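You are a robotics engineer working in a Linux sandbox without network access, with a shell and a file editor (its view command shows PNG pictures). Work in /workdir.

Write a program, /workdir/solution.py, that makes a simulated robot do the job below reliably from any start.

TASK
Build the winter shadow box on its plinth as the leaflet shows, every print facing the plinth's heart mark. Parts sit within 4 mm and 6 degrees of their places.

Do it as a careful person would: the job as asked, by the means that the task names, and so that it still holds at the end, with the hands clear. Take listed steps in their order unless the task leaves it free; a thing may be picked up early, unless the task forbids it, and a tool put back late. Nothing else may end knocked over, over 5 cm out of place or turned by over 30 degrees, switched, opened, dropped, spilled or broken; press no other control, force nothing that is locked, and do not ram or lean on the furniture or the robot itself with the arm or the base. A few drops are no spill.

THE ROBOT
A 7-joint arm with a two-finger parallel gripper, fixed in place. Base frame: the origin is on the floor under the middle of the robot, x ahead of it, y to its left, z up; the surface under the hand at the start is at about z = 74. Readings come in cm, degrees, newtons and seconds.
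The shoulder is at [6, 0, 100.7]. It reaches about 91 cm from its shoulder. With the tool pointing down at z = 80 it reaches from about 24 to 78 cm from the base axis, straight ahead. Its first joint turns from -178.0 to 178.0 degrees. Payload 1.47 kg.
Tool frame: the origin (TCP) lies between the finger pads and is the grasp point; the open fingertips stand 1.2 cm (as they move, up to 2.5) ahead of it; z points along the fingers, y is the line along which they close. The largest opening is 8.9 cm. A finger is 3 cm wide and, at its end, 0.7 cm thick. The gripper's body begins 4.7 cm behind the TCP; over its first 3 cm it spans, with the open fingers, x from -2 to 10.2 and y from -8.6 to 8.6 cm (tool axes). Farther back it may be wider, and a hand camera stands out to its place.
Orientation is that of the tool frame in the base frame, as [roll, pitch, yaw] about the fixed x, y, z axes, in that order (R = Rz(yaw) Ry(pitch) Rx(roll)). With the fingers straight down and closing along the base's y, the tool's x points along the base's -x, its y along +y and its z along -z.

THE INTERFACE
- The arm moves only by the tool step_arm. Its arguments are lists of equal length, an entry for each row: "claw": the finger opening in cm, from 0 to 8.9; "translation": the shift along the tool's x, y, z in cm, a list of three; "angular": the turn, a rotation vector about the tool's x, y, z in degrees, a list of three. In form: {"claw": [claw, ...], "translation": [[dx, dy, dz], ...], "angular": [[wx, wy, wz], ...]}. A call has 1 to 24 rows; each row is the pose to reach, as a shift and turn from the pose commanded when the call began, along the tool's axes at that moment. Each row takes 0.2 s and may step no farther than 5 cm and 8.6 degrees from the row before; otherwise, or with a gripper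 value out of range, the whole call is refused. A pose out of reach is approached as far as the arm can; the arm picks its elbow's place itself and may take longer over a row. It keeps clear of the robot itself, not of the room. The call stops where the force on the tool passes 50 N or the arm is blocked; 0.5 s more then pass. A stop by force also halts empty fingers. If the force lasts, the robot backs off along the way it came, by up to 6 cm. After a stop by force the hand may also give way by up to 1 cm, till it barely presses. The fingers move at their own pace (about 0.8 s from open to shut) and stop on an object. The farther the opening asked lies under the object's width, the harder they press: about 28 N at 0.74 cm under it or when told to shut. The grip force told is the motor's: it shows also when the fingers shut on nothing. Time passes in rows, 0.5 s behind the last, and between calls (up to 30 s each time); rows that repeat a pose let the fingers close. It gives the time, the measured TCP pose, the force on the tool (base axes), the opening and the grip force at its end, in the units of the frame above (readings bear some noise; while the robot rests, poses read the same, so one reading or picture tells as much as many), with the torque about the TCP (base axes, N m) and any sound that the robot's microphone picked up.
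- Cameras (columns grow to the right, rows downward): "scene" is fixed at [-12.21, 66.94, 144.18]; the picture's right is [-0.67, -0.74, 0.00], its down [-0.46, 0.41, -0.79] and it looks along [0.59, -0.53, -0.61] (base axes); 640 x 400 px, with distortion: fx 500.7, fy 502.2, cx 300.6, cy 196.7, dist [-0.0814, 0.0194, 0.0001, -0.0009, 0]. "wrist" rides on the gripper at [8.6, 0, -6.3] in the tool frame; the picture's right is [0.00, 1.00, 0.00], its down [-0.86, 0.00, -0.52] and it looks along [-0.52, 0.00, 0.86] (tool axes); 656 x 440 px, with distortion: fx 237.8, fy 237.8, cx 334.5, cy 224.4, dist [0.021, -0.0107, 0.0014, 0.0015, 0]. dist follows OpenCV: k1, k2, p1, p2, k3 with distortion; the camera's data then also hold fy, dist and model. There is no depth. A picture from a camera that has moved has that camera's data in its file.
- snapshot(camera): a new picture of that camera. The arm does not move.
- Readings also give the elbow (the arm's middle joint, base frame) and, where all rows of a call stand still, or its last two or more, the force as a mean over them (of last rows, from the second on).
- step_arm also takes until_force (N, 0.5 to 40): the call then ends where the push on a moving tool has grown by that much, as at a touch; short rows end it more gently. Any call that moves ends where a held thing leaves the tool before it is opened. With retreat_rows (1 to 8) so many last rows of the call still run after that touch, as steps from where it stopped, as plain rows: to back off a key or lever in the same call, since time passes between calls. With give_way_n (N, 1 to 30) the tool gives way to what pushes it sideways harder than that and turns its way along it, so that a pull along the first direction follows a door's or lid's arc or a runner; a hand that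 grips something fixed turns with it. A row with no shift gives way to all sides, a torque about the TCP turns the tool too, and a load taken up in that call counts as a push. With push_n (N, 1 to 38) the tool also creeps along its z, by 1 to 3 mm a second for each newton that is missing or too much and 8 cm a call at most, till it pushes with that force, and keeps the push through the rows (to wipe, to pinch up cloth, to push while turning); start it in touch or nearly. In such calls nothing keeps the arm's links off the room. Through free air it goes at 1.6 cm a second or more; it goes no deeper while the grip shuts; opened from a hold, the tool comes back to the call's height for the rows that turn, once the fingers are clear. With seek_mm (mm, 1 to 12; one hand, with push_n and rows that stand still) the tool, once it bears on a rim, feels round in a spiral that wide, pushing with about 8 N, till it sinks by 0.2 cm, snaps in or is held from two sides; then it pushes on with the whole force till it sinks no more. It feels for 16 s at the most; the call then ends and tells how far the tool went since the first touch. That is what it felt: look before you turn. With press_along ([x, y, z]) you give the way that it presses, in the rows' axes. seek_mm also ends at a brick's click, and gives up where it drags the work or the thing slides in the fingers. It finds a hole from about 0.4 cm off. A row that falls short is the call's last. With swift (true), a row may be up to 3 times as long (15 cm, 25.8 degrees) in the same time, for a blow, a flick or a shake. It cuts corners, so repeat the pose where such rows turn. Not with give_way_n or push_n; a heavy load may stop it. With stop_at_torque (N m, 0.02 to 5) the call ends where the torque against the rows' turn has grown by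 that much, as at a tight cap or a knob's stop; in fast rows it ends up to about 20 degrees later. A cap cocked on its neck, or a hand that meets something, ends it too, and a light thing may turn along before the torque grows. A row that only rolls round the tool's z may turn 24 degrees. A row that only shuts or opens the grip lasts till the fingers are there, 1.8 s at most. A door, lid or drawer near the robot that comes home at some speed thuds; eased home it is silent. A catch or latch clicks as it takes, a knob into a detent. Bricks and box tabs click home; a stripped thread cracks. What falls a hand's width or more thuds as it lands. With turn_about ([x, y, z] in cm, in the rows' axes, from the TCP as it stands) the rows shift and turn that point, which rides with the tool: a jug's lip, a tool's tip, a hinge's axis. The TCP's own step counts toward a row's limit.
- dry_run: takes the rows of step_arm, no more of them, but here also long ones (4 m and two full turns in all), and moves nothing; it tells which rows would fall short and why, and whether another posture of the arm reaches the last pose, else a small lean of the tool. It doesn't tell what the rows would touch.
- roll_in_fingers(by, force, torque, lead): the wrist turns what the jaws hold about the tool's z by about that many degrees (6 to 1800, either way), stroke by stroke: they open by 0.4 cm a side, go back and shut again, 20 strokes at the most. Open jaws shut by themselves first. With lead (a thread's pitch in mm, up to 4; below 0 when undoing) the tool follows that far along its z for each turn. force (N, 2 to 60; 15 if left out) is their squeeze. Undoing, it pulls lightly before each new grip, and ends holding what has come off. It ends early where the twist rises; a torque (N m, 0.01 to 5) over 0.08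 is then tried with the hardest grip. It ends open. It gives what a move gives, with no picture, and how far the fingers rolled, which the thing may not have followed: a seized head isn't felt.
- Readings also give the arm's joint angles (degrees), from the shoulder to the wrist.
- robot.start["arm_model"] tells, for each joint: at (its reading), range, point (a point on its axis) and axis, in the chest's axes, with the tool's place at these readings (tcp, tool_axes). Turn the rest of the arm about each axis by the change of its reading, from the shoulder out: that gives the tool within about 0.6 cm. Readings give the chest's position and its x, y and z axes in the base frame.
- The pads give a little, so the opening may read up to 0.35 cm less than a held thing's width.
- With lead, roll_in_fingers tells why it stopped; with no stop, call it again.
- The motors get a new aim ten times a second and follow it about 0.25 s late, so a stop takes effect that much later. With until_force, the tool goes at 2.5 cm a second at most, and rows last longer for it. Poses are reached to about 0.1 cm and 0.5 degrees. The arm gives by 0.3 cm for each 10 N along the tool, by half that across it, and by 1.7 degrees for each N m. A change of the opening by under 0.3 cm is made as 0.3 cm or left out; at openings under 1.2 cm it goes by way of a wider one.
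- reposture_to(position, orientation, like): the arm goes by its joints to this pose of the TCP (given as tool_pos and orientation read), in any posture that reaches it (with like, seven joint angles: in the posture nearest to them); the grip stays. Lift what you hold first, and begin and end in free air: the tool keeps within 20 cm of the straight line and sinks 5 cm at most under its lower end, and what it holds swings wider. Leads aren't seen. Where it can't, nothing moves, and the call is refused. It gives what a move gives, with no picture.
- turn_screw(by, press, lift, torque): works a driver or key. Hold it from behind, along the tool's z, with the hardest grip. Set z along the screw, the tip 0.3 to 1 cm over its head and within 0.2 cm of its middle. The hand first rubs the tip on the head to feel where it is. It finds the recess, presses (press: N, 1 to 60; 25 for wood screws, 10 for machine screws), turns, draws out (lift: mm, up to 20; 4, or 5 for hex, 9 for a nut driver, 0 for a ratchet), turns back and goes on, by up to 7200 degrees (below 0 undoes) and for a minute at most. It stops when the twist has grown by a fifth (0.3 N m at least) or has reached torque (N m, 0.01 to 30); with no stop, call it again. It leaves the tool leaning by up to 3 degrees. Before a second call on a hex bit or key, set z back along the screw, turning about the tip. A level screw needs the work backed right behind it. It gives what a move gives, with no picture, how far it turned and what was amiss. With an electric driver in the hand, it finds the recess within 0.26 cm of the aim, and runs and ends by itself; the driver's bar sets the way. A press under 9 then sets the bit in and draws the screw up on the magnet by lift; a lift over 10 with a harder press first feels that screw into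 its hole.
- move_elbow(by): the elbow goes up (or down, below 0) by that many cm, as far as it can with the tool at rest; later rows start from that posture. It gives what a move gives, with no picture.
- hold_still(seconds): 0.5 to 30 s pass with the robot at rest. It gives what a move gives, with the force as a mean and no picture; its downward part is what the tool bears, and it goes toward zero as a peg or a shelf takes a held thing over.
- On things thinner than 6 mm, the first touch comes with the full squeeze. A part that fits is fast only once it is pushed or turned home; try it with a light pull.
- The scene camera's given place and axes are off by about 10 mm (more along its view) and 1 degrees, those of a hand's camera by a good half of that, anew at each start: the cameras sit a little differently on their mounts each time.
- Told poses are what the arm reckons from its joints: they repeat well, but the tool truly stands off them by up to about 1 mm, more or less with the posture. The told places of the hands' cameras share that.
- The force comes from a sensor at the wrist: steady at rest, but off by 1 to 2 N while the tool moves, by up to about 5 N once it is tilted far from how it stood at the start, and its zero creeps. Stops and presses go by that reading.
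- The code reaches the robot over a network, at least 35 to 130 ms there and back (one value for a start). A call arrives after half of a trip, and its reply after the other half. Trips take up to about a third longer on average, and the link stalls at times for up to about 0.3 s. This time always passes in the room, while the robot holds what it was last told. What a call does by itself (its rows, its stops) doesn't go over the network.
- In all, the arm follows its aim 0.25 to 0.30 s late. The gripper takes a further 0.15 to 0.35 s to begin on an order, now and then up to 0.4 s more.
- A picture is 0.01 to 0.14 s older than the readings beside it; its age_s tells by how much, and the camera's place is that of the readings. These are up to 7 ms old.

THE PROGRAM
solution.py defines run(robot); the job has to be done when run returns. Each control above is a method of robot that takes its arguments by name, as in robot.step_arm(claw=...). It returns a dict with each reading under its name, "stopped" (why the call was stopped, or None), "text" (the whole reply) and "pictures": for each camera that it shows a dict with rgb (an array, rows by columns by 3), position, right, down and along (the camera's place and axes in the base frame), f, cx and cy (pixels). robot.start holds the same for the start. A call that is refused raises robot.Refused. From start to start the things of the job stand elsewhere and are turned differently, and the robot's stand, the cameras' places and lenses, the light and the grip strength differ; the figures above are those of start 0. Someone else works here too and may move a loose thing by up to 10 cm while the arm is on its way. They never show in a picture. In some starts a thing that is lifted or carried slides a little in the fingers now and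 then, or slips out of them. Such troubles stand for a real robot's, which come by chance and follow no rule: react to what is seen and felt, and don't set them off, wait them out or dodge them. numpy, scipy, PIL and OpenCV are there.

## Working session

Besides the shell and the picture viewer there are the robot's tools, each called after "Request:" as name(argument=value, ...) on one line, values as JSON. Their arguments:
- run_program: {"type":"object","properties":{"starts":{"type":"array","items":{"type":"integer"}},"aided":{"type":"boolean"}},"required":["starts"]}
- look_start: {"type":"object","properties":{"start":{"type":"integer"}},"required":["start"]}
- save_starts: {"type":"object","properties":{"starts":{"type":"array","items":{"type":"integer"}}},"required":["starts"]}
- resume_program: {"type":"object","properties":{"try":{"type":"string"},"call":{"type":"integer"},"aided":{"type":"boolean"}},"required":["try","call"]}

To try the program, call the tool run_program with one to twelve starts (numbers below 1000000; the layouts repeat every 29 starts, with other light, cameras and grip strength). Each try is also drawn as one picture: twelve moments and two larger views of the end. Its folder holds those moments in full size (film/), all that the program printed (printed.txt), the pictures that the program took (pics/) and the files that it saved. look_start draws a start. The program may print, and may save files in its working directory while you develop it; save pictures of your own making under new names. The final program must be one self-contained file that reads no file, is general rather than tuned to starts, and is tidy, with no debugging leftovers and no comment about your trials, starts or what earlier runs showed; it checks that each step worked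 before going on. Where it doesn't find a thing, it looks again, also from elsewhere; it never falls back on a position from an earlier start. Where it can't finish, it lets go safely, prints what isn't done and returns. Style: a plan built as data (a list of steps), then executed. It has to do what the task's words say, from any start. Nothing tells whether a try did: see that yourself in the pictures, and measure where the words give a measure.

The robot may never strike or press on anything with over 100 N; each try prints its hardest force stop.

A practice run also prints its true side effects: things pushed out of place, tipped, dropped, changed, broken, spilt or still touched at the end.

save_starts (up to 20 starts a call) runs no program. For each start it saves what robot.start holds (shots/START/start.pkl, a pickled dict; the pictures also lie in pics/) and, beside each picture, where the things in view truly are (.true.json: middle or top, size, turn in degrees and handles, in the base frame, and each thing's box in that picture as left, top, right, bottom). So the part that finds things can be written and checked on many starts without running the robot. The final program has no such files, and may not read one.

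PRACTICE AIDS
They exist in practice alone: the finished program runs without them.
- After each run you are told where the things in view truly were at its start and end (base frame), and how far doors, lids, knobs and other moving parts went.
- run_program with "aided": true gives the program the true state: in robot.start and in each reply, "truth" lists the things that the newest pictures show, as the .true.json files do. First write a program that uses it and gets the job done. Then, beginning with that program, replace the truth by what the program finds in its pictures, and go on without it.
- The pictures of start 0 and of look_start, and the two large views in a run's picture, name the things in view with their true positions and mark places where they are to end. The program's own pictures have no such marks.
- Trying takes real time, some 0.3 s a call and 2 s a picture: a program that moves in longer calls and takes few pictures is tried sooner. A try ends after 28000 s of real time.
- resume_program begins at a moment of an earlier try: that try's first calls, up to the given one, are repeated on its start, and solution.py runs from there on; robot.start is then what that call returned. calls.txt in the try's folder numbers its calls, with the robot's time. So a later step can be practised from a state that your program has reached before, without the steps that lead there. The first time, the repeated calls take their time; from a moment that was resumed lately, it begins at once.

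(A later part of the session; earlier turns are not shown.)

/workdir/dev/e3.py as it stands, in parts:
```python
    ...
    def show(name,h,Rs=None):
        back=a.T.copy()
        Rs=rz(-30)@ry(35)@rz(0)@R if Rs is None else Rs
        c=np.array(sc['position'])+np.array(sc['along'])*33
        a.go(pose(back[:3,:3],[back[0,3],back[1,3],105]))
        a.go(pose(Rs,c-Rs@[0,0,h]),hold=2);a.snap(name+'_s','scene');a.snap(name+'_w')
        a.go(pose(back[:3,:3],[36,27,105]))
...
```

View /workdir/v/a.png

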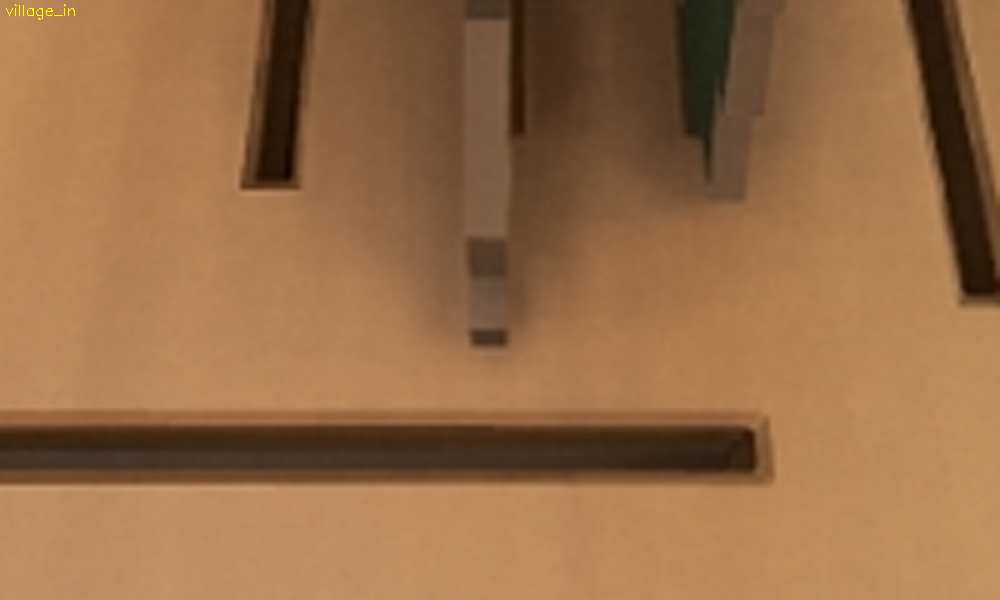

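```bash
cd /workdir
cat > dev/p1_geo.py <<'E'
import math
from dataclasses import dataclass

import cv2
import numpy as np
from scipy.ndimage import gaussian_filter1d, map_coordinates
from scipy.optimize import least_squares, minimize
from scipy.spatial.transform import Rotation


# ---------------------------------------------------------------- geometry

def pose(rotation=None, place=(0, 0, 0)):
    result = np.eye(4)
    if rotation is not None:
        result[:3, :3] = rotation
    result[:3, 3] = place
    return result


def shift(x=0.0, y=0.0, z=0.0):
    return pose(None, (x, y, z))


def turn(axis, degrees):
    return pose(Rotation.from_euler(axis, degrees, degrees=True).as_matrix())


def twist(six):
    """Pose from a shift (cm) and a rotation vector (degrees)."""
    return pose(Rotation.from_rotvec(six[3:6], degrees=True).as_matrix(), six[:3])


def untwist(frame):
    return np.r_[frame[:3, 3], Rotation.from_matrix(frame[:3, :3]).as_rotvec(degrees=True)]


def inverse(frame):
    return pose(frame[:3, :3].T, -frame[:3, :3].T @ frame[:3, 3])


def apply(frame, points):
    return np.asarray(points, float) @ frame[:3, :3].T + frame[:3, 3]


def unit(vectors):
    vectors = np.asarray(vectors, float)
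    return vectors / (np.linalg.norm(vectors, axis=-1, keepdims=True) + 1e-12)


def heading(frame):
    """Direction of a frame's x axis on the floor, in degrees."""
    return math.degrees(math.atan2(frame[1, 0], frame[0, 0]))


def grid(xs, ys, z=0.0):
    x, y = np.meshgrid(xs, ys, indexing='ij')
    return np.stack([x, y, np.full_like(x, z)], -1)

E
cat > dev/p3_vis.py <<'E'

# ---------------------------------------------------------------- pictures and model fitting

class Picture:
    """One picture; `mount` corrects the camera pose that came with it."""

    def __init__(self, data, mount, tool=None):
        axes = np.array([data['right'], data['down'], data['along']]).T
        self.told = pose(Rotation.from_matrix(axes).as_matrix(), data['position'])
        self.mount, self.tool = mount, tool
        self.focal = np.array([data['f'], data.get('fy', data['f'])])
        self.middle = np.array([data['cx'], data['cy']])
        self.dist = np.array(data.get('dist', np.zeros(5)), float)
        self.rgb = np.asarray(data['rgb'], np.float32)
        self.size = np.array(self.rgb.shape[1::-1])

    @property
    def camera(self):
        return self.told @ self.mount

    def project(self, points, camera=None):
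        seen = apply(inverse(self.camera if camera is None else camera), points)
        depth = np.maximum(seen[..., 2], 1e-3)
        x, y = np.clip(seen[..., 0] / depth, -1.9, 1.9), np.clip(seen[..., 1] / depth, -1.4, 1.4)
        k1, k2, p1, p2, k3 = self.dist
        r = x * x + y * y
        radial = 1 + r * (k1 + r * (k2 + r * k3))
        bent = np.stack([x * radial + 2 * p1 * x * y + p2 * (r + 2 * x * x),
                         y * radial + p1 * (r + 2 * y * y) + 2 * p2 * x * y], -1)
        return bent * self.focal + self.middle

    def rays(self, pixels):
        matrix = np.array([[self.focal[0], 0, self.middle[0]], [0, self.focal[1], self.middle[1]], [0, 0, 1]])
        flat = cv2.undistortPoints(np.array(pixels, float).reshape(-1, 1, 2), matrix, self.dist)[:, 0]
        return unit(np.c_[flat, np.ones(len(flat))]) @ self.camera[:3, :3].T

    def on_level(self, pixels, z):
        """Where the rays through the pixels meet the level z."""
        eye, rays = self.camera[:3, 3], self.rays(pixels)
        return eye + rays * ((z - eye[2]) / np.minimum(rays[:, 2], -1e-3))[:, None]

    def holds(self, pixels, border=2):
        return ((pixels > border) & (pixels < self.size - 1 - border)).all(-1)

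    def sample(self, pixels, image=None):
        image = self.rgb if image is None else image
        where = [pixels[..., 1], pixels[..., 0]]
        if image.ndim == 2:
            return map_coordinates(image, where, order=1, mode='nearest')
        return np.stack([map_coordinates(image[..., c], where, order=1, mode='nearest')
                         for c in range(image.shape[2])], -1)


# Kinds of mark: a dark groove, a step down or a step up in the direction `outward`, any change of colour.
GROOVE, FALL, RISE, CHANGE = range(4)
WARM, BLUE = (0.6, 0.4, 0.0), (0.0, 0.2, 0.8)


def marks(start, end, outward, kind, channel, spacing=0.7):
    """Marks along a line of a model. Columns: point, tangent, outward, colour channel, kind."""
    start, end = np.array(start, float), np.array(end, float)
    count = max(1, round(np.linalg.norm(end - start) / spacing))
    points = start + np.outer((np.arange(count) + 0.5) / count, end - start)
    rest = np.r_[unit(end - start), unit(outward), channel, kind]
    return np.hstack([points, np.tile(rest, (count, 1))])


def slot_marks(frame, length):
    """Marks of an empty slot that runs along the frame's y axis."""
    x, y = frame[:3, 0], frame[:3, 1]
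    middle, half = frame[:3, 3], length / 2
    rows = [marks(middle - y * (half - 0.25), middle + y * (half - 0.25), x, GROOVE, WARM, 0.6)]
    for side in (-1, 1):
        tip = middle + y * side * half
        rows += [marks(tip - x * 0.05, tip + x * 0.05, y * side, RISE, WARM)] * 2
    return np.vstack(rows)


def measure(picture, frame, model, reach):
    """Finds marks within `reach` pixels of where they should be: their rows, pixels and normals."""
    points = apply(frame, model[:, :3])
    pixels = picture.project(points)
    along = unit(picture.project(points + 0.05 * model[:, 3:6] @ frame[:3, :3].T) - pixels)
    outward = picture.project(points + 0.05 * model[:, 6:9] @ frame[:3, :3].T) - pixels
    normal = along[:, ::-1] * [1, -1]
    normal *= np.where((normal * outward).sum(1) < 0, -1, 1)[:, None]
    scale = picture.focal[0] / np.linalg.norm(points - picture.camera[:3, 3], axis=1).mean()
    offsets = np.arange(-reach - 9, reach + 9.01, 0.5)
    lines = pixels[:, None] + offsets[:, None] * normal[:, None]
    colours = np.mean([picture.sample(lines + side * along[:, None]) for side in (-1, 0, 1)], 0)
    grey = (colours * model[:, None, 9:12]).sum(-1)
    level = np.percentile(grey, 80, axis=1)[:, None] + 8
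    width = max(2.4, 0.36 * scale)
    slope = gaussian_filter1d(grey, 2, axis=1, order=1) * 5 / level
    groove = gaussian_filter1d(grey, width, axis=1, order=2) * width ** 2 * 2 / level
    change = np.linalg.norm(gaussian_filter1d(colours, 2, axis=1, order=1), axis=-1) * 5 / level
    kind = model[:, 12].astype(int)
    response = np.choose(kind[:, None], [groove, -slope, slope, change])
    best = np.where(abs(offsets) <= reach, response, -9).argmax(1)
    rows = np.arange(len(model))
    before, peak, after = (response[rows, best + k] for k in (-1, 0, 1))
    found = (peak >= before) & (peak >= after) & (peak > np.array([0.15, 0.035, 0.06, 0.05])[kind])
    found &= picture.holds(pixels, 6) & (level[:, 0] > 0.35 * np.median(picture.rgb @ np.array(WARM, np.float32)))
    offset = offsets[best] + 0.25 * (before - after) / np.minimum(before - 2 * peak + after, -1e-9)
    return model[found], (pixels + offset[:, None] * normal)[found], normal[found]


def fit(pictures, frame, model, doubt, reaches=(4, 2.5, 1.5), mount_doubt=None):
    """Adjusts the pose of a model so that its marks fall on what the pictures show.

    `model(picture, frame)` gives the marks in view; `doubt` says how far each of the six coordinates
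    may be off. With `mount_doubt` the camera's mount is adjusted too. Returns the pose and the share
    of marks that agree with it.
    """
    doubts = np.r_[doubt, [] if mount_doubt is None else mount_doubt]
    start, mount, change = frame, pictures[0].mount, np.zeros(len(doubts))

    def misses(change):
        frame = start @ twist(change)
        rows = []
        for picture, (seen, pixels, normals) in zip(pictures, findings):
            camera = picture.camera if mount_doubt is None else picture.told @ mount @ twist(change[6:])
            rows.append(((picture.project(apply(frame, seen[:, :3]), camera) - pixels) * normals).sum(1))
        return np.concatenate(rows)

    def cost(change):
        miss = misses(change) / (0.2 * reach)
        return np.r_[np.sign(miss) * np.sqrt(np.log1p(miss ** 2)), change / doubts]

    for reach in reaches:
        models = [model(picture, frame) for picture in pictures]
        findings = [measure(picture, frame, rows, reach) for picture, rows in zip(pictures, models)]
        change = least_squares(cost, change, x_scale=doubts, max_nfev=25).x
        frame = start @ twist(change)
        if mount_doubt is not None:
            for picture in pictures:
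                picture.mount = mount @ twist(change[6:])
    return frame, (abs(misses(change)) < 0.8).sum() / max(1, sum(map(len, models)))

E
cat > dev/t_cal.py <<'E'
import pickle,sys,time
exec(open('dev/p1_geo.py').read());exec(open('dev/p3_vis.py').read())
np.set_printoptions(precision=3,suppress=True,linewidth=200)
SL=[(5.6,0,0,10.15),(.6,0,0,9.15),(-1.4,0,0,8.15),(-3.4,3.4,0,1.35),(-3.4,-3.4,0,1.75),(-5.6,0,0,11.15),(0,6.75,90,7.15),(0,-6.75,90,7.15)]
M=np.vstack([slot_marks(shift(u,v)@turn('z',a),l) for u,v,a,l in SL])
def coarse(pic,frame,span,yaws,res=.2):
    g=np.arange(-span-9,span+9.01,res);im=pic.sample(pic.project(apply(frame,grid(g,g))))@np.array(WARM,np.float32)
    top=cv2.morphologyEx(im,cv2.MORPH_CLOSE,np.ones((7,7)));dark=cv2.GaussianBlur((top-im)/(top+30),(0,0),1.2)
    best=(-1,)
    for y in yaws:
        T=np.zeros((91,91),np.float32)
        for u,v,a,l in SL:
            e=apply(turn('z',y)@shift(u,v)@turn('z',a),[[0,-l/2,0],[0,l/2,0]])[:,1::-1]/res+45
            cv2.line(T,*map(tuple,(e*16).round().astype(int).tolist()),1,1,cv2.LINE_8,4)
        m=cv2.matchTemplate(dark,cv2.GaussianBlur(T,(0,0),1.5),cv2.TM_CCOEFF_NORMED);i,j=np.unravel_index(m.argmax(),m.shape)
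        if m.max()>best[0]: best=(m.max(),frame@shift(i*res-span,j*res-span)@turn('z',y))
    return best
def load(run):
    D=dict(pickle.load(open(run+'/log.pkl','rb')))
    def P(n,mount=np.eye(4)):
        a=D[n]['arm'];return Picture(D[n]['pictures']['wrist'],mount,pose(Rotation.from_euler('xyz',a['orientation'],degrees=True).as_matrix(),a['tool_pos']))
    return D,P
def calib(pics,K):
    pts=np.array([[-5,-5,0],[5,5,0],[5,-5,0],[-5,5.,0]]);obs=[]
    for p in pics:
        s,F=coarse(p,K,2.4,(-2,0,2));F,q=fit([p],F,lambda p,f:M,[1,1,1,1,1,3]);obs.append(p.project(apply(F,pts)))
    x=least_squares(lambda x:np.r_[np.concatenate([(p.project(apply(K@twist(x),pts),p.told@twist(x[6:]))-o).ravel() for p,o in zip(pics,obs)]),x/[3,3,3,.01,.01,5,1,1,1,1,1,1]],np.zeros(12)).x
    for p in pics:p.mount=twist(x[6:])
    return fit(pics,K@twist(x),lambda p,f:M,[1,1,1,.01,.01,2],(2.5,1.5),[1,1,1,1,1,1])
if __name__=='__main__':
  for run in sys.argv[1:]:
    D,P=load(run);t=time.time()
    s,K=coarse(P('top'),shift(42,20,77),35,range(0,360,4));print(run,s,untwist(K),time.time()-t)
    for sub in (None,['pa-30','pa-270','pa-150','pb-90','pb-270','pc0','pc1','pc2','pc3','pd0'],['pa-90','pa-270','pb-90','pb-270','pc0','pc1','pd0']):
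        names=sub or [n for n in D if n[0]=='p'];pics=[P(n) for n in names]
        K2,q=calib(pics,K);mount=pics[0].mount;print(untwist(K2),round(q,2),untwist(mount),round(time.time()-t,1))
        nom=twist(np.mean([untwist(inverse(p.tool)@p.told) for p in pics],0))
        if not sub:
            print(np.array([untwist(inverse(K2)@fit([p],K2,lambda p,f:M,[1,1,.001,.001,.001,1])[0])[[0,1,5]] for p in pics]).T.round(2))
        out=[]
        for n,w in(('g15',.75),('g0',0)):
            p=P(n,mount);tool=p.told@inverse(nom);t_=np.arange(-3,3.001,.01)
            for x,z in((1,2.0),(1.2,1.0),(1.5,0)):
                pr=p.sample(p.project(apply(tool,np.stack([x+0*t_,t_,z+0*t_],-1))))[:,0];th=(pr.min()+min(pr[:20].mean(),pr[-20:].mean()))/2
                k=np.where(pr<th)[0];out.append((round((t_[k[0]]+t_[k[-1]])/2,3),round((t_[k[-1]]-t_[k[0]])/2-w,2)))
        print('    mid',np.array(out).T.tolist())
E
python3 dev/t_cal.py runs/008_start1 runs/008_start6 runs/008_start26
```

```text
runs/008_start1 0.8572441 [36.  27.6 77.   0.   0.   0. ] 0.22997403144836426
[36.132 27.025 77.053 -0.003 -0.001  0.062] 0.98 [-0.245  0.371  0.288 -0.173  0.697 -0.269] 1.2
[[-0.02 -0.02  0.01 -0.01 -0.    0.01 -0.   -0.01  0.02  0.    0.01 -0.01  0.01 -0.01 -0.   -0.02  0.02]
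 [ 0.01 -0.01  0.01  0.    0.01 -0.01  0.01 -0.01 -0.03 -0.    0.01  0.01 -0.02  0.04 -0.01 -0.   -0.02]
 [ 0.05  0.01 -0.02 -0.03  0.01 -0.01 -0.01 -0.11 -0.04  0.03 -0.07  0.07  0.05  0.    0.    0.09 -0.02]]
    mid [[0.015, 0.01, -0.015, 0.015, 0.005, -0.02], [0.79, 0.75, 1.15, 0.64, 0.63, 1.16]]
[36.135 27.027 77.02  -0.001 -0.003  0.049] 0.96 [-0.251  0.37   0.313 -0.154  0.711 -0.243] 2.4
    mid [[-0.0, -0.0, -0.03, 0.005, -0.005, -0.025], [0.79, 0.75, 1.15, 0.64, 0.63, 1.15]]
[36.137 27.02  77.045 -0.001 -0.003  0.125] 0.98 [-0.27   0.349  0.281 -0.223  0.774 -0.304] 2.8
    mid [[-0.0, -0.005, -0.035, -0.0, -0.005, -0.03], [0.8, 0.75, 1.15, 0.65, 0.63, 1.16]]
runs/008_start6 0.8081325 [45.8 27.2 77.   0.   0.   0. ] 0.25249600410461426
[46.201 27.059 76.921 -0.    -0.001  0.07 ] 0.98 [ 0.278  0.429 -0.224  0.217  0.337 -0.367] 1.5
[[-0.01 -0.01 -0.    0.02  0.   -0.03 -0.   -0.   -0.01  0.    0.02 -0.    0.01  0.02 -0.01  0.01 -0.  ]
 [-0.02 -0.02  0.01  0.   -0.    0.01  0.02 -0.01  0.   -0.    0.01  0.02 -0.02 -0.    0.   -0.   -0.01]
 [ 0.   -0.03  0.01  0.06  0.02  0.05  0.05 -0.12 -0.01 -0.03 -0.06  0.09 -0.01 -0.05 -0.03  0.06 -0.03]]
    mid [[-0.005, 0.005, 0.04, -0.0, -0.0, 0.035], [0.81, 0.76, 1.18, 0.65, 0.63, 1.16]]
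[46.198 27.062 76.908  0.001 -0.001  0.099] 0.98 [ 0.278  0.431 -0.212  0.238  0.321 -0.384] 2.6
    mid [[-0.005, 0.01, 0.04, -0.0, 0.005, 0.04], [0.81, 0.76, 1.18, 0.65, 0.63, 1.17]]
[46.194 27.064 76.895  0.001 -0.001  0.035] 1.0 [ 0.29   0.403 -0.203  0.186  0.28  -0.335] 3.1
    mid [[0.005, 0.01, 0.045, 0.01, 0.01, 0.045], [0.81, 0.77, 1.18, 0.65, 0.63, 1.16]]
runs/008_start26 0.82689005 [50.8 22.4 77.   0.   0.   0. ] 0.2124004364013672
[51.199 22.071 76.952  0.001 -0.001 -0.045] 0.98 [ 0.264 -0.002  0.411 -0.338  0.174  0.484] 1.3
[[-0.02  0.01 -0.    0.02 -0.01  0.01 -0.02  0.01 -0.   -0.    0.01 -0.01 -0.    0.   -0.01  0.02  0.  ]
 [ 0.02 -0.    0.01 -0.    0.    0.    0.02 -0.01 -0.02 -0.01  0.   -0.   -0.03  0.    0.01 -0.01 -0.03]
 [ 0.01  0.02  0.03  0.05 -0.01  0.05  0.03 -0.12 -0.05  0.   -0.11  0.08  0.04  0.   -0.    0.03  0.03]]
    mid [[-0.03, -0.21, 0.025, -0.025, -0.01, 0.03], [0.81, 0.99, 1.16, 0.64, 0.62, 1.15]]
[51.197 22.074 76.926  0.002 -0.002 -0.044] 0.97 [ 0.274  0.003  0.43  -0.295  0.146  0.474] 2.5
    mid [[-0.02, -0.075, 0.04, -0.015, -0.0, 0.04], [0.81, 1.12, 1.16, 0.64, 0.62, 1.15]]
[51.199 22.07  76.932  0.001 -0.002 -0.112] 1.0 [ 0.284 -0.018  0.416 -0.351  0.11   0.524] 3.0
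    mid [[-0.02, -0.065, 0.04, -0.015, -0.0, 0.04], [0.81, 1.14, 1.17, 0.64, 0.63, 1.15]]
```

```bash
cd /workdir; ls; ls dev runs; cat dev/p1_geo.py; cat dev/p3_vis.py
```

```text
dev
mont.py
pics
runs
shots
solution.py
start0
tab.py
v
dev:
ba.py
base.py
e1.py
e2.py
e3.py
e4.py
e5.py
mid.py
outl.py
p1_geo.py
p3_vis.py
show.py
t_cal.py

runs:
003_start4
004_start4
005_start1
006_start1
007_start1
008_start1
008_start26
008_start6
009_start0
import math
from dataclasses import dataclass

import cv2
import numpy as np
from scipy.ndimage import gaussian_filter1d, map_coordinates
from scipy.optimize import least_squares, minimize
from scipy.spatial.transform import Rotation


# ---------------------------------------------------------------- geometry

def pose(rotation=None, place=(0, 0, 0)):
    result = np.eye(4)
    if rotation is not None:
        result[:3, :3] = rotation
    result[:3, 3] = place
    return result


def shift(x=0.0, y=0.0, z=0.0):
    return pose(None, (x, y, z))


def turn(axis, degrees):
    return pose(Rotation.from_euler(axis, degrees, degrees=True).as_matrix())


def twist(six):
    """Pose from a shift (cm) and a rotation vector (degrees)."""
    return pose(Rotation.from_rotvec(six[3:6], degrees=True).as_matrix(), six[:3])


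def untwist(frame):
    return np.r_[frame[:3, 3], Rotation.from_matrix(frame[:3, :3]).as_rotvec(degrees=True)]


def inverse(frame):
    return pose(frame[:3, :3].T, -frame[:3, :3].T @ frame[:3, 3])


def apply(frame, points):
    return np.asarray(points, float) @ frame[:3, :3].T + frame[:3, 3]


def unit(vectors):
    vectors = np.asarray(vectors, float)
    return vectors / (np.linalg.norm(vectors, axis=-1, keepdims=True) + 1e-12)


def heading(frame):
    """Direction of a frame's x axis on the floor, in degrees."""
    return math.degrees(math.atan2(frame[1, 0], frame[0, 0]))


def grid(xs, ys, z=0.0):
    x, y = np.meshgrid(xs, ys, indexing='ij')
    return np.stack([x, y, np.full_like(x, z)], -1)


# ---------------------------------------------------------------- pictures and model fitting

class Picture:
    """One picture; `mount` corrects the camera pose that came with it."""

    def __init__(self, data, mount, tool=None):
        axes = np.array([data['right'], data['down'], data['along']]).T
        self.told = pose(Rotation.from_matrix(axes).as_matrix(), data['position'])
        self.mount, self.tool = mount, tool
        self.focal = np.array([data['f'], data.get('fy', data['f'])])
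        self.middle = np.array([data['cx'], data['cy']])
        self.dist = np.array(data.get('dist', np.zeros(5)), float)
        self.rgb = np.asarray(data['rgb'], np.float32)
        self.size = np.array(self.rgb.shape[1::-1])

    @property
    def camera(self):
        return self.told @ self.mount

    def project(self, points, camera=None):
        seen = apply(inverse(self.camera if camera is None else camera), points)
        depth = np.maximum(seen[..., 2], 1e-3)
        x, y = np.clip(seen[..., 0] / depth, -1.9, 1.9), np.clip(seen[..., 1] / depth, -1.4, 1.4)
        k1, k2, p1, p2, k3 = self.dist
        r = x * x + y * y
        radial = 1 + r * (k1 + r * (k2 + r * k3))
        bent = np.stack([x * radial + 2 * p1 * x * y + p2 * (r + 2 * x * x),
                         y * radial + p1 * (r + 2 * y * y) + 2 * p2 * x * y], -1)
        return bent * self.focal + self.middle

    def rays(self, pixels):
        matrix = np.array([[self.focal[0], 0, self.middle[0]], [0, self.focal[1], self.middle[1]], [0, 0, 1]])
        flat = cv2.undistortPoints(np.array(pixels, float).reshape(-1, 1, 2), matrix, self.dist)[:, 0]
        return unit(np.c_[flat, np.ones(len(flat))]) @ self.camera[:3, :3].T

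    def on_level(self, pixels, z):
        """Where the rays through the pixels meet the level z."""
        eye, rays = self.camera[:3, 3], self.rays(pixels)
        return eye + rays * ((z - eye[2]) / np.minimum(rays[:, 2], -1e-3))[:, None]

    def holds(self, pixels, border=2):
        return ((pixels > border) & (pixels < self.size - 1 - border)).all(-1)

    def sample(self, pixels, image=None):
        image = self.rgb if image is None else image
        where = [pixels[..., 1], pixels[..., 0]]
        if image.ndim == 2:
            return map_coordinates(image, where, order=1, mode='nearest')
        return np.stack([map_coordinates(image[..., c], where, order=1, mode='nearest')
                         for c in range(image.shape[2])], -1)


# Kinds of mark: a dark groove, a step down or a step up in the direction `outward`, any change of colour.
GROOVE, FALL, RISE, CHANGE = range(4)
WARM, BLUE = (0.6, 0.4, 0.0), (0.0, 0.2, 0.8)


def marks(start, end, outward, kind, channel, spacing=0.7):
    """Marks along a line of a model. Columns: point, tangent, outward, colour channel, kind."""
    start, end = np.array(start, float), np.array(end, float)
    count = max(1, round(np.linalg.norm(end - start) / spacing))
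    points = start + np.outer((np.arange(count) + 0.5) / count, end - start)
    rest = np.r_[unit(end - start), unit(outward), channel, kind]
    return np.hstack([points, np.tile(rest, (count, 1))])


def slot_marks(frame, length):
    """Marks of an empty slot that runs along the frame's y axis."""
    x, y = frame[:3, 0], frame[:3, 1]
    middle, half = frame[:3, 3], length / 2
    rows = [marks(middle - y * (half - 0.25), middle + y * (half - 0.25), x, GROOVE, WARM, 0.6)]
    for side in (-1, 1):
        tip = middle + y * side * half
        rows += [marks(tip - x * 0.05, tip + x * 0.05, y * side, RISE, WARM)] * 2
    return np.vstack(rows)


def measure(picture, frame, model, reach):
    """Finds marks within `reach` pixels of where they should be: their rows, pixels and normals."""
    points = apply(frame, model[:, :3])
    pixels = picture.project(points)
    along = unit(picture.project(points + 0.05 * model[:, 3:6] @ frame[:3, :3].T) - pixels)
    outward = picture.project(points + 0.05 * model[:, 6:9] @ frame[:3, :3].T) - pixels
    normal = along[:, ::-1] * [1, -1]
    normal *= np.where((normal * outward).sum(1) < 0, -1, 1)[:, None]
    scale = picture.focal[0] / np.linalg.norm(points - picture.camera[:3, 3], axis=1).mean()
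    offsets = np.arange(-reach - 9, reach + 9.01, 0.5)
    lines = pixels[:, None] + offsets[:, None] * normal[:, None]
    colours = np.mean([picture.sample(lines + side * along[:, None]) for side in (-1, 0, 1)], 0)
    grey = (colours * model[:, None, 9:12]).sum(-1)
    level = np.percentile(grey, 80, axis=1)[:, None] + 8
    width = max(2.4, 0.36 * scale)
    slope = gaussian_filter1d(grey, 2, axis=1, order=1) * 5 / level
    groove = gaussian_filter1d(grey, width, axis=1, order=2) * width ** 2 * 2 / level
    change = np.linalg.norm(gaussian_filter1d(colours, 2, axis=1, order=1), axis=-1) * 5 / level
    kind = model[:, 12].astype(int)
    response = np.choose(kind[:, None], [groove, -slope, slope, change])
    best = np.where(abs(offsets) <= reach, response, -9).argmax(1)
    rows = np.arange(len(model))
    before, peak, after = (response[rows, best + k] for k in (-1, 0, 1))
    found = (peak >= before) & (peak >= after) & (peak > np.array([0.15, 0.035, 0.06, 0.05])[kind])
    found &= picture.holds(pixels, 6) & (level[:, 0] > 0.35 * np.median(picture.rgb @ np.array(WARM, np.float32)))
    offset = offsets[best] + 0.25 * (before - after) / np.minimum(before - 2 * peak + after, -1e-9)
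    return model[found], (pixels + offset[:, None] * normal)[found], normal[found]


def fit(pictures, frame, model, doubt, reaches=(4, 2.5, 1.5), mount_doubt=None):
    """Adjusts the pose of a model so that its marks fall on what the pictures show.

    `model(picture, frame)` gives the marks in view; `doubt` says how far each of the six coordinates
    may be off. With `mount_doubt` the camera's mount is adjusted too. Returns the pose and the share
    of marks that agree with it.
    """
    doubts = np.r_[doubt, [] if mount_doubt is None else mount_doubt]
    start, mount, change = frame, pictures[0].mount, np.zeros(len(doubts))

    def misses(change):
        frame = start @ twist(change)
        rows = []
        for picture, (seen, pixels, normals) in zip(pictures, findings):
            camera = picture.camera if mount_doubt is None else picture.told @ mount @ twist(change[6:])
            rows.append(((picture.project(apply(frame, seen[:, :3]), camera) - pixels) * normals).sum(1))
        return np.concatenate(rows)

    def cost(change):
        miss = misses(change) / (0.2 * reach)
        return np.r_[np.sign(miss) * np.sqrt(np.log1p(miss ** 2)), change / doubts]

    for reach in reaches:
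        models = [model(picture, frame) for picture in pictures]
        findings = [measure(picture, frame, rows, reach) for picture, rows in zip(pictures, models)]
        change = least_squares(cost, change, x_scale=doubts, max_nfev=25).x
        frame = start @ twist(change)
        if mount_doubt is not None:
            for picture in pictures:
                picture.mount = mount @ twist(change[6:])
    return frame, (abs(misses(change)) < 0.8).sum() / max(1, sum(map(len, models)))
```

```bash
cd /workdir; cat dev/t_cal.py; cat dev/base.py; cat dev/e5.py; cat dev/show.py
```

```text
import pickle,sys,time
exec(open('dev/p1_geo.py').read());exec(open('dev/p3_vis.py').read())
np.set_printoptions(precision=3,suppress=True,linewidth=200)
SL=[(5.6,0,0,10.15),(.6,0,0,9.15),(-1.4,0,0,8.15),(-3.4,3.4,0,1.35),(-3.4,-3.4,0,1.75),(-5.6,0,0,11.15),(0,6.75,90,7.15),(0,-6.75,90,7.15)]
M=np.vstack([slot_marks(shift(u,v)@turn('z',a),l) for u,v,a,l in SL])
def coarse(pic,frame,span,yaws,res=.2):
    g=np.arange(-span-9,span+9.01,res);im=pic.sample(pic.project(apply(frame,grid(g,g))))@np.array(WARM,np.float32)
    top=cv2.morphologyEx(im,cv2.MORPH_CLOSE,np.ones((7,7)));dark=cv2.GaussianBlur((top-im)/(top+30),(0,0),1.2)
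    best=(-1,)
    for y in yaws:
        T=np.zeros((91,91),np.float32)
        for u,v,a,l in SL:
            e=apply(turn('z',y)@shift(u,v)@turn('z',a),[[0,-l/2,0],[0,l/2,0]])[:,1::-1]/res+45
            cv2.line(T,*map(tuple,(e*16).round().astype(int).tolist()),1,1,cv2.LINE_8,4)
        m=cv2.matchTemplate(dark,cv2.GaussianBlur(T,(0,0),1.5),cv2.TM_CCOEFF_NORMED);i,j=np.unravel_index(m.argmax(),m.shape)
        if m.max()>best[0]: best=(m.max(),frame@shift(i*res-span,j*res-span)@turn('z',y))
    return best
def load(run):
    D=dict(pickle.load(open(run+'/log.pkl','rb')))
    def P(n,mount=np.eye(4)):
        a=D[n]['arm'];return Picture(D[n]['pictures']['wrist'],mount,pose(Rotation.from_euler('xyz',a['orientation'],degrees=True).as_matrix(),a['tool_pos']))
    return D,P
def calib(pics,K):
    pts=np.array([[-5,-5,0],[5,5,0],[5,-5,0],[-5,5.,0]]);obs=[]
    for p in pics:
        s,F=coarse(p,K,2.4,(-2,0,2));F,q=fit([p],F,lambda p,f:M,[1,1,1,1,1,3]);obs.append(p.project(apply(F,pts)))
    x=least_squares(lambda x:np.r_[np.concatenate([(p.project(apply(K@twist(x),pts),p.told@twist(x[6:]))-o).ravel() for p,o in zip(pics,obs)]),x/[3,3,3,.01,.01,5,1,1,1,1,1,1]],np.zeros(12)).x
    for p in pics:p.mount=twist(x[6:])
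    return fit(pics,K@twist(x),lambda p,f:M,[1,1,1,.01,.01,2],(2.5,1.5),[1,1,1,1,1,1])
if __name__=='__main__':
  for run in sys.argv[1:]:
    D,P=load(run);t=time.time()
    s,K=coarse(P('top'),shift(42,20,77),35,range(0,360,4));print(run,s,untwist(K),time.time()-t)
    for sub in (None,['pa-30','pa-270','pa-150','pb-90','pb-270','pc0','pc1','pc2','pc3','pd0'],['pa-90','pa-270','pb-90','pb-270','pc0','pc1','pd0']):
        names=sub or [n for n in D if n[0]=='p'];pics=[P(n) for n in names]
        K2,q=calib(pics,K);mount=pics[0].mount;print(untwist(K2),round(q,2),untwist(mount),round(time.time()-t,1))
        nom=twist(np.mean([untwist(inverse(p.tool)@p.told) for p in pics],0))
        if not sub:
            print(np.array([untwist(inverse(K2)@fit([p],K2,lambda p,f:M,[1,1,.001,.001,.001,1])[0])[[0,1,5]] for p in pics]).T.round(2))
        out=[]
        for n,w in(('g15',.75),('g0',0)):
            p=P(n,mount);tool=p.told@inverse(nom);t_=np.arange(-3,3.001,.01)
            for x,z in((1,2.0),(1.2,1.0),(1.5,0)):
                pr=p.sample(p.project(apply(tool,np.stack([x+0*t_,t_,z+0*t_],-1))))[:,0];th=(pr.min()+min(pr[:20].mean(),pr[-20:].mean()))/2
                k=np.where(pr<th)[0];out.append((round((t_[k[0]]+t_[k[-1]])/2,3),round((t_[k[-1]]-t_[k[0]])/2-w,2)))
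        print('    mid',np.array(out).T.tolist())
import math, pickle
import numpy as np, cv2
from scipy.spatial.transform import Rotation as Rot
np.set_printoptions(precision=3,suppress=True,linewidth=200)
def pose(R,p):
    T=np.eye(4);T[:3,:3]=R;T[:3,3]=p;return T
def rz(a): return Rot.from_euler('z',a,degrees=True).as_matrix()
def ry(a): return Rot.from_euler('y',a,degrees=True).as_matrix()
def rx(a): return Rot.from_euler('x',a,degrees=True).as_matrix()
DOWN=np.diag([-1.,1,-1])
def meas(r): return pose(Rot.from_euler('xyz',r['orientation'],degrees=True).as_matrix(),r['tool_pos'])
class Arm:
    def __init__(s,robot):
        s.robot=robot;s.r=robot.start;s.T=meas(s.r);s.claw=8.9;s.log=[]
    def rows(s,Ts,claw=None,**kw):
        if claw is not None: s.claw=claw
        Ti=np.linalg.inv(s.T);D=[Ti@T for T in Ts]
        s.r=s.robot.step_arm(claw=[s.claw]*len(D),translation=[d[:3,3].tolist() for d in D],angular=[Rot.from_matrix(d[:3,:3]).as_rotvec(degrees=True).tolist() for d in D],**kw)
        s.T=Ts[-1]
        if s.r['stopped']:
            s.T=meas(s.r)
        elif np.linalg.norm(s.err()[0])>.5 or np.linalg.norm(s.err()[1])>1.5:
            s.T=meas(s.r)
        return s.r
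    def go(s,T,step=4.,turn=8.,claw=None,hold=1,**kw):
        A=s.T;rv=Rot.from_matrix(A[:3,:3].T@T[:3,:3]).as_rotvec();d=T[:3,3]-A[:3,3]
        n=max(1,math.ceil(np.linalg.norm(d)/step),math.ceil(np.degrees(np.linalg.norm(rv))/turn))
        Ts=[pose(A[:3,:3]@Rot.from_rotvec(rv*k/n).as_matrix(),A[:3,3]+d*k/n) for k in range(1,n+1)]+[T]*hold
        for i in range(0,len(Ts),20):
            r=s.rows(Ts[i:i+20],claw,**kw)
            if r['stopped']: break
        return r
    def err(s):
        M=meas(s.r);return M[:3,3]-s.T[:3,3],Rot.from_matrix(M[:3,:3]@s.T[:3,:3].T).as_rotvec(degrees=True)
    def snap(s,name,cam='wrist'):
        r=s.robot.snapshot(camera=cam)
        r['arm']={k:v for k,v in s.r.items() if k!='pictures'};r['cmd']=s.T.copy();s.log.append((name,r));return r
    def save(s): pickle.dump(s.log,open('log.pkl','wb'))
CAM=np.array([8.6,0,-6.3]);ALONG=np.array([-0.5166,0,0.8563])
def look(R,target,dist):
    return pose(R,np.array(target)-R@(ALONG*dist+CAM))
def truth(r,name): return [t for t in r['truth'] if t['name']==name]
def run(robot):
    a=Arm(robot)
    R=rz(-90)@DOWN
    r=robot.reposture_to(position=[40,22,104],orientation=[180,0,90],like=[30,0,0,110,0,70,-60]);a.r=r;a.T=pose(R,[40,22,104])
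    r=a.snap('top');P=np.array(truth(r,'slotted plinth')[0]['centre'])+[-.03,0,1]
    out=open('out.txt','w')
    def go(p,**kw):
        r=a.go(pose(R,p),**kw)
        if not r['stopped']:
            M=meas(r);a.T=pose(a.T[:3,:3]@Rot.from_rotvec(.4*Rot.from_matrix(a.T[:3,:3].T@M[:3,:3]).as_rotvec()).as_matrix(),.6*a.T[:3,3]+.4*M[:3,3])
        return r
    for name,src,dst,zg in (('tree',(-3,23.5),(-3.4,3.4),80.5),('sky',(15.5,19.5),(5.6,0),85.3)):
        s=P+[*src,0];d=P+[*dst,0]
        go([s[0],s[1],100],claw=1.5);go([s[0],s[1],zg+4]);go([s[0],s[1],zg],step=1,until_force=8);a.go(a.T,claw=0)
        z0=a.r['tool_pos'][2]+.4
        go([s[0],s[1],zg+3],step=.5);go([s[0],s[1],100]);go([d[0],d[1],100])
        for off in([0,0],[.1,0],[-.1,0],[.2,0],[-.2,0],[.3,0],[0,.15],[0,-.15],[0,.3],[0,-.3],[.15,.2]):
            for m in 'ABC':
                q=d[:2]+off
                go([*q,z0+3.5]);go([*q,z0+2.5]);go([*q,z0+1.8])
                kw=dict(A=dict(until_force=10),B=dict(until_force=10,give_way_n=1.5),C=dict(until_force=3))[m]
                r=go([*q,z0-.5],step=.15,**kw);t1=r['tool_pos'][2]-z0
                if m=='C' and t1>.3:
                    Ts=[pose(a.T[:3,:3],a.T[:3,3]+np.array([np.cos(k*.785),np.sin(k*.785),0])*min(.15,.03*k)) for k in range(1,18)]+[a.T]*2
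                    r=a.rows(Ts,push_n=5);a.T=meas(r)
                print(name,off,m,round(t1,2),np.array(r['tool_pos'])-[*d[:2],z0],r['contact_force'],r['orientation'],str(r['stopped'])[:20],r.get('heard'),file=out)
                a.go(pose(a.T[:3,:3],a.T[:3,3]+[0,0,2.2]),step=.5)
            q=a.snap('x');print('   ',[(np.array(t['centre'])-a.r['tool_pos'],t['tilt']) for t in q['truth'] if name in t['name']],file=out)
        go([*d[:2],z0+2]);go([*d[:2],z0-.3],step=.15,until_force=10,give_way_n=1.5);a.go(a.T,claw=1.2);go([*d[:2],100])
    out.close()
import pickle,cv2,numpy as np,sys
# show.py run out cols scale crop names...
run,out,cols,sc,crop=sys.argv[1:6];cols=int(cols);sc=float(sc)
D=dict(pickle.load(open(run+'/log.pkl','rb')))
ims=[]
for n in sys.argv[6:]:
    P=D[n]['pictures'];c=list(P)[0];im=P[c]['rgb'][:,:,::-1]
    if c=='wrist': im=im[::-1,::-1]
    if crop!='-':
        x0,y0,x1,y1=map(int,crop.split(','));im=im[y0:y1,x0:x1]
    im=cv2.resize(im,None,fx=sc,fy=sc,interpolation=cv2.INTER_CUBIC if sc>=1 else cv2.INTER_AREA)
    cv2.putText(im,n,(5,15),0,.5,(0,255,255),1);ims.append(im)
h=max(i.shape[0] for i in ims);w=max(i.shape[1] for i in ims);rows=-(-len(ims)//cols)
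M=np.zeros((rows*h,cols*w,3),np.uint8)
for k,i in enumerate(ims): M[k//cols*h:k//cols*h+i.shape[0],k%cols*w:k%cols*w+i.shape[1]]=i
cv2.imwrite(out,M)
```

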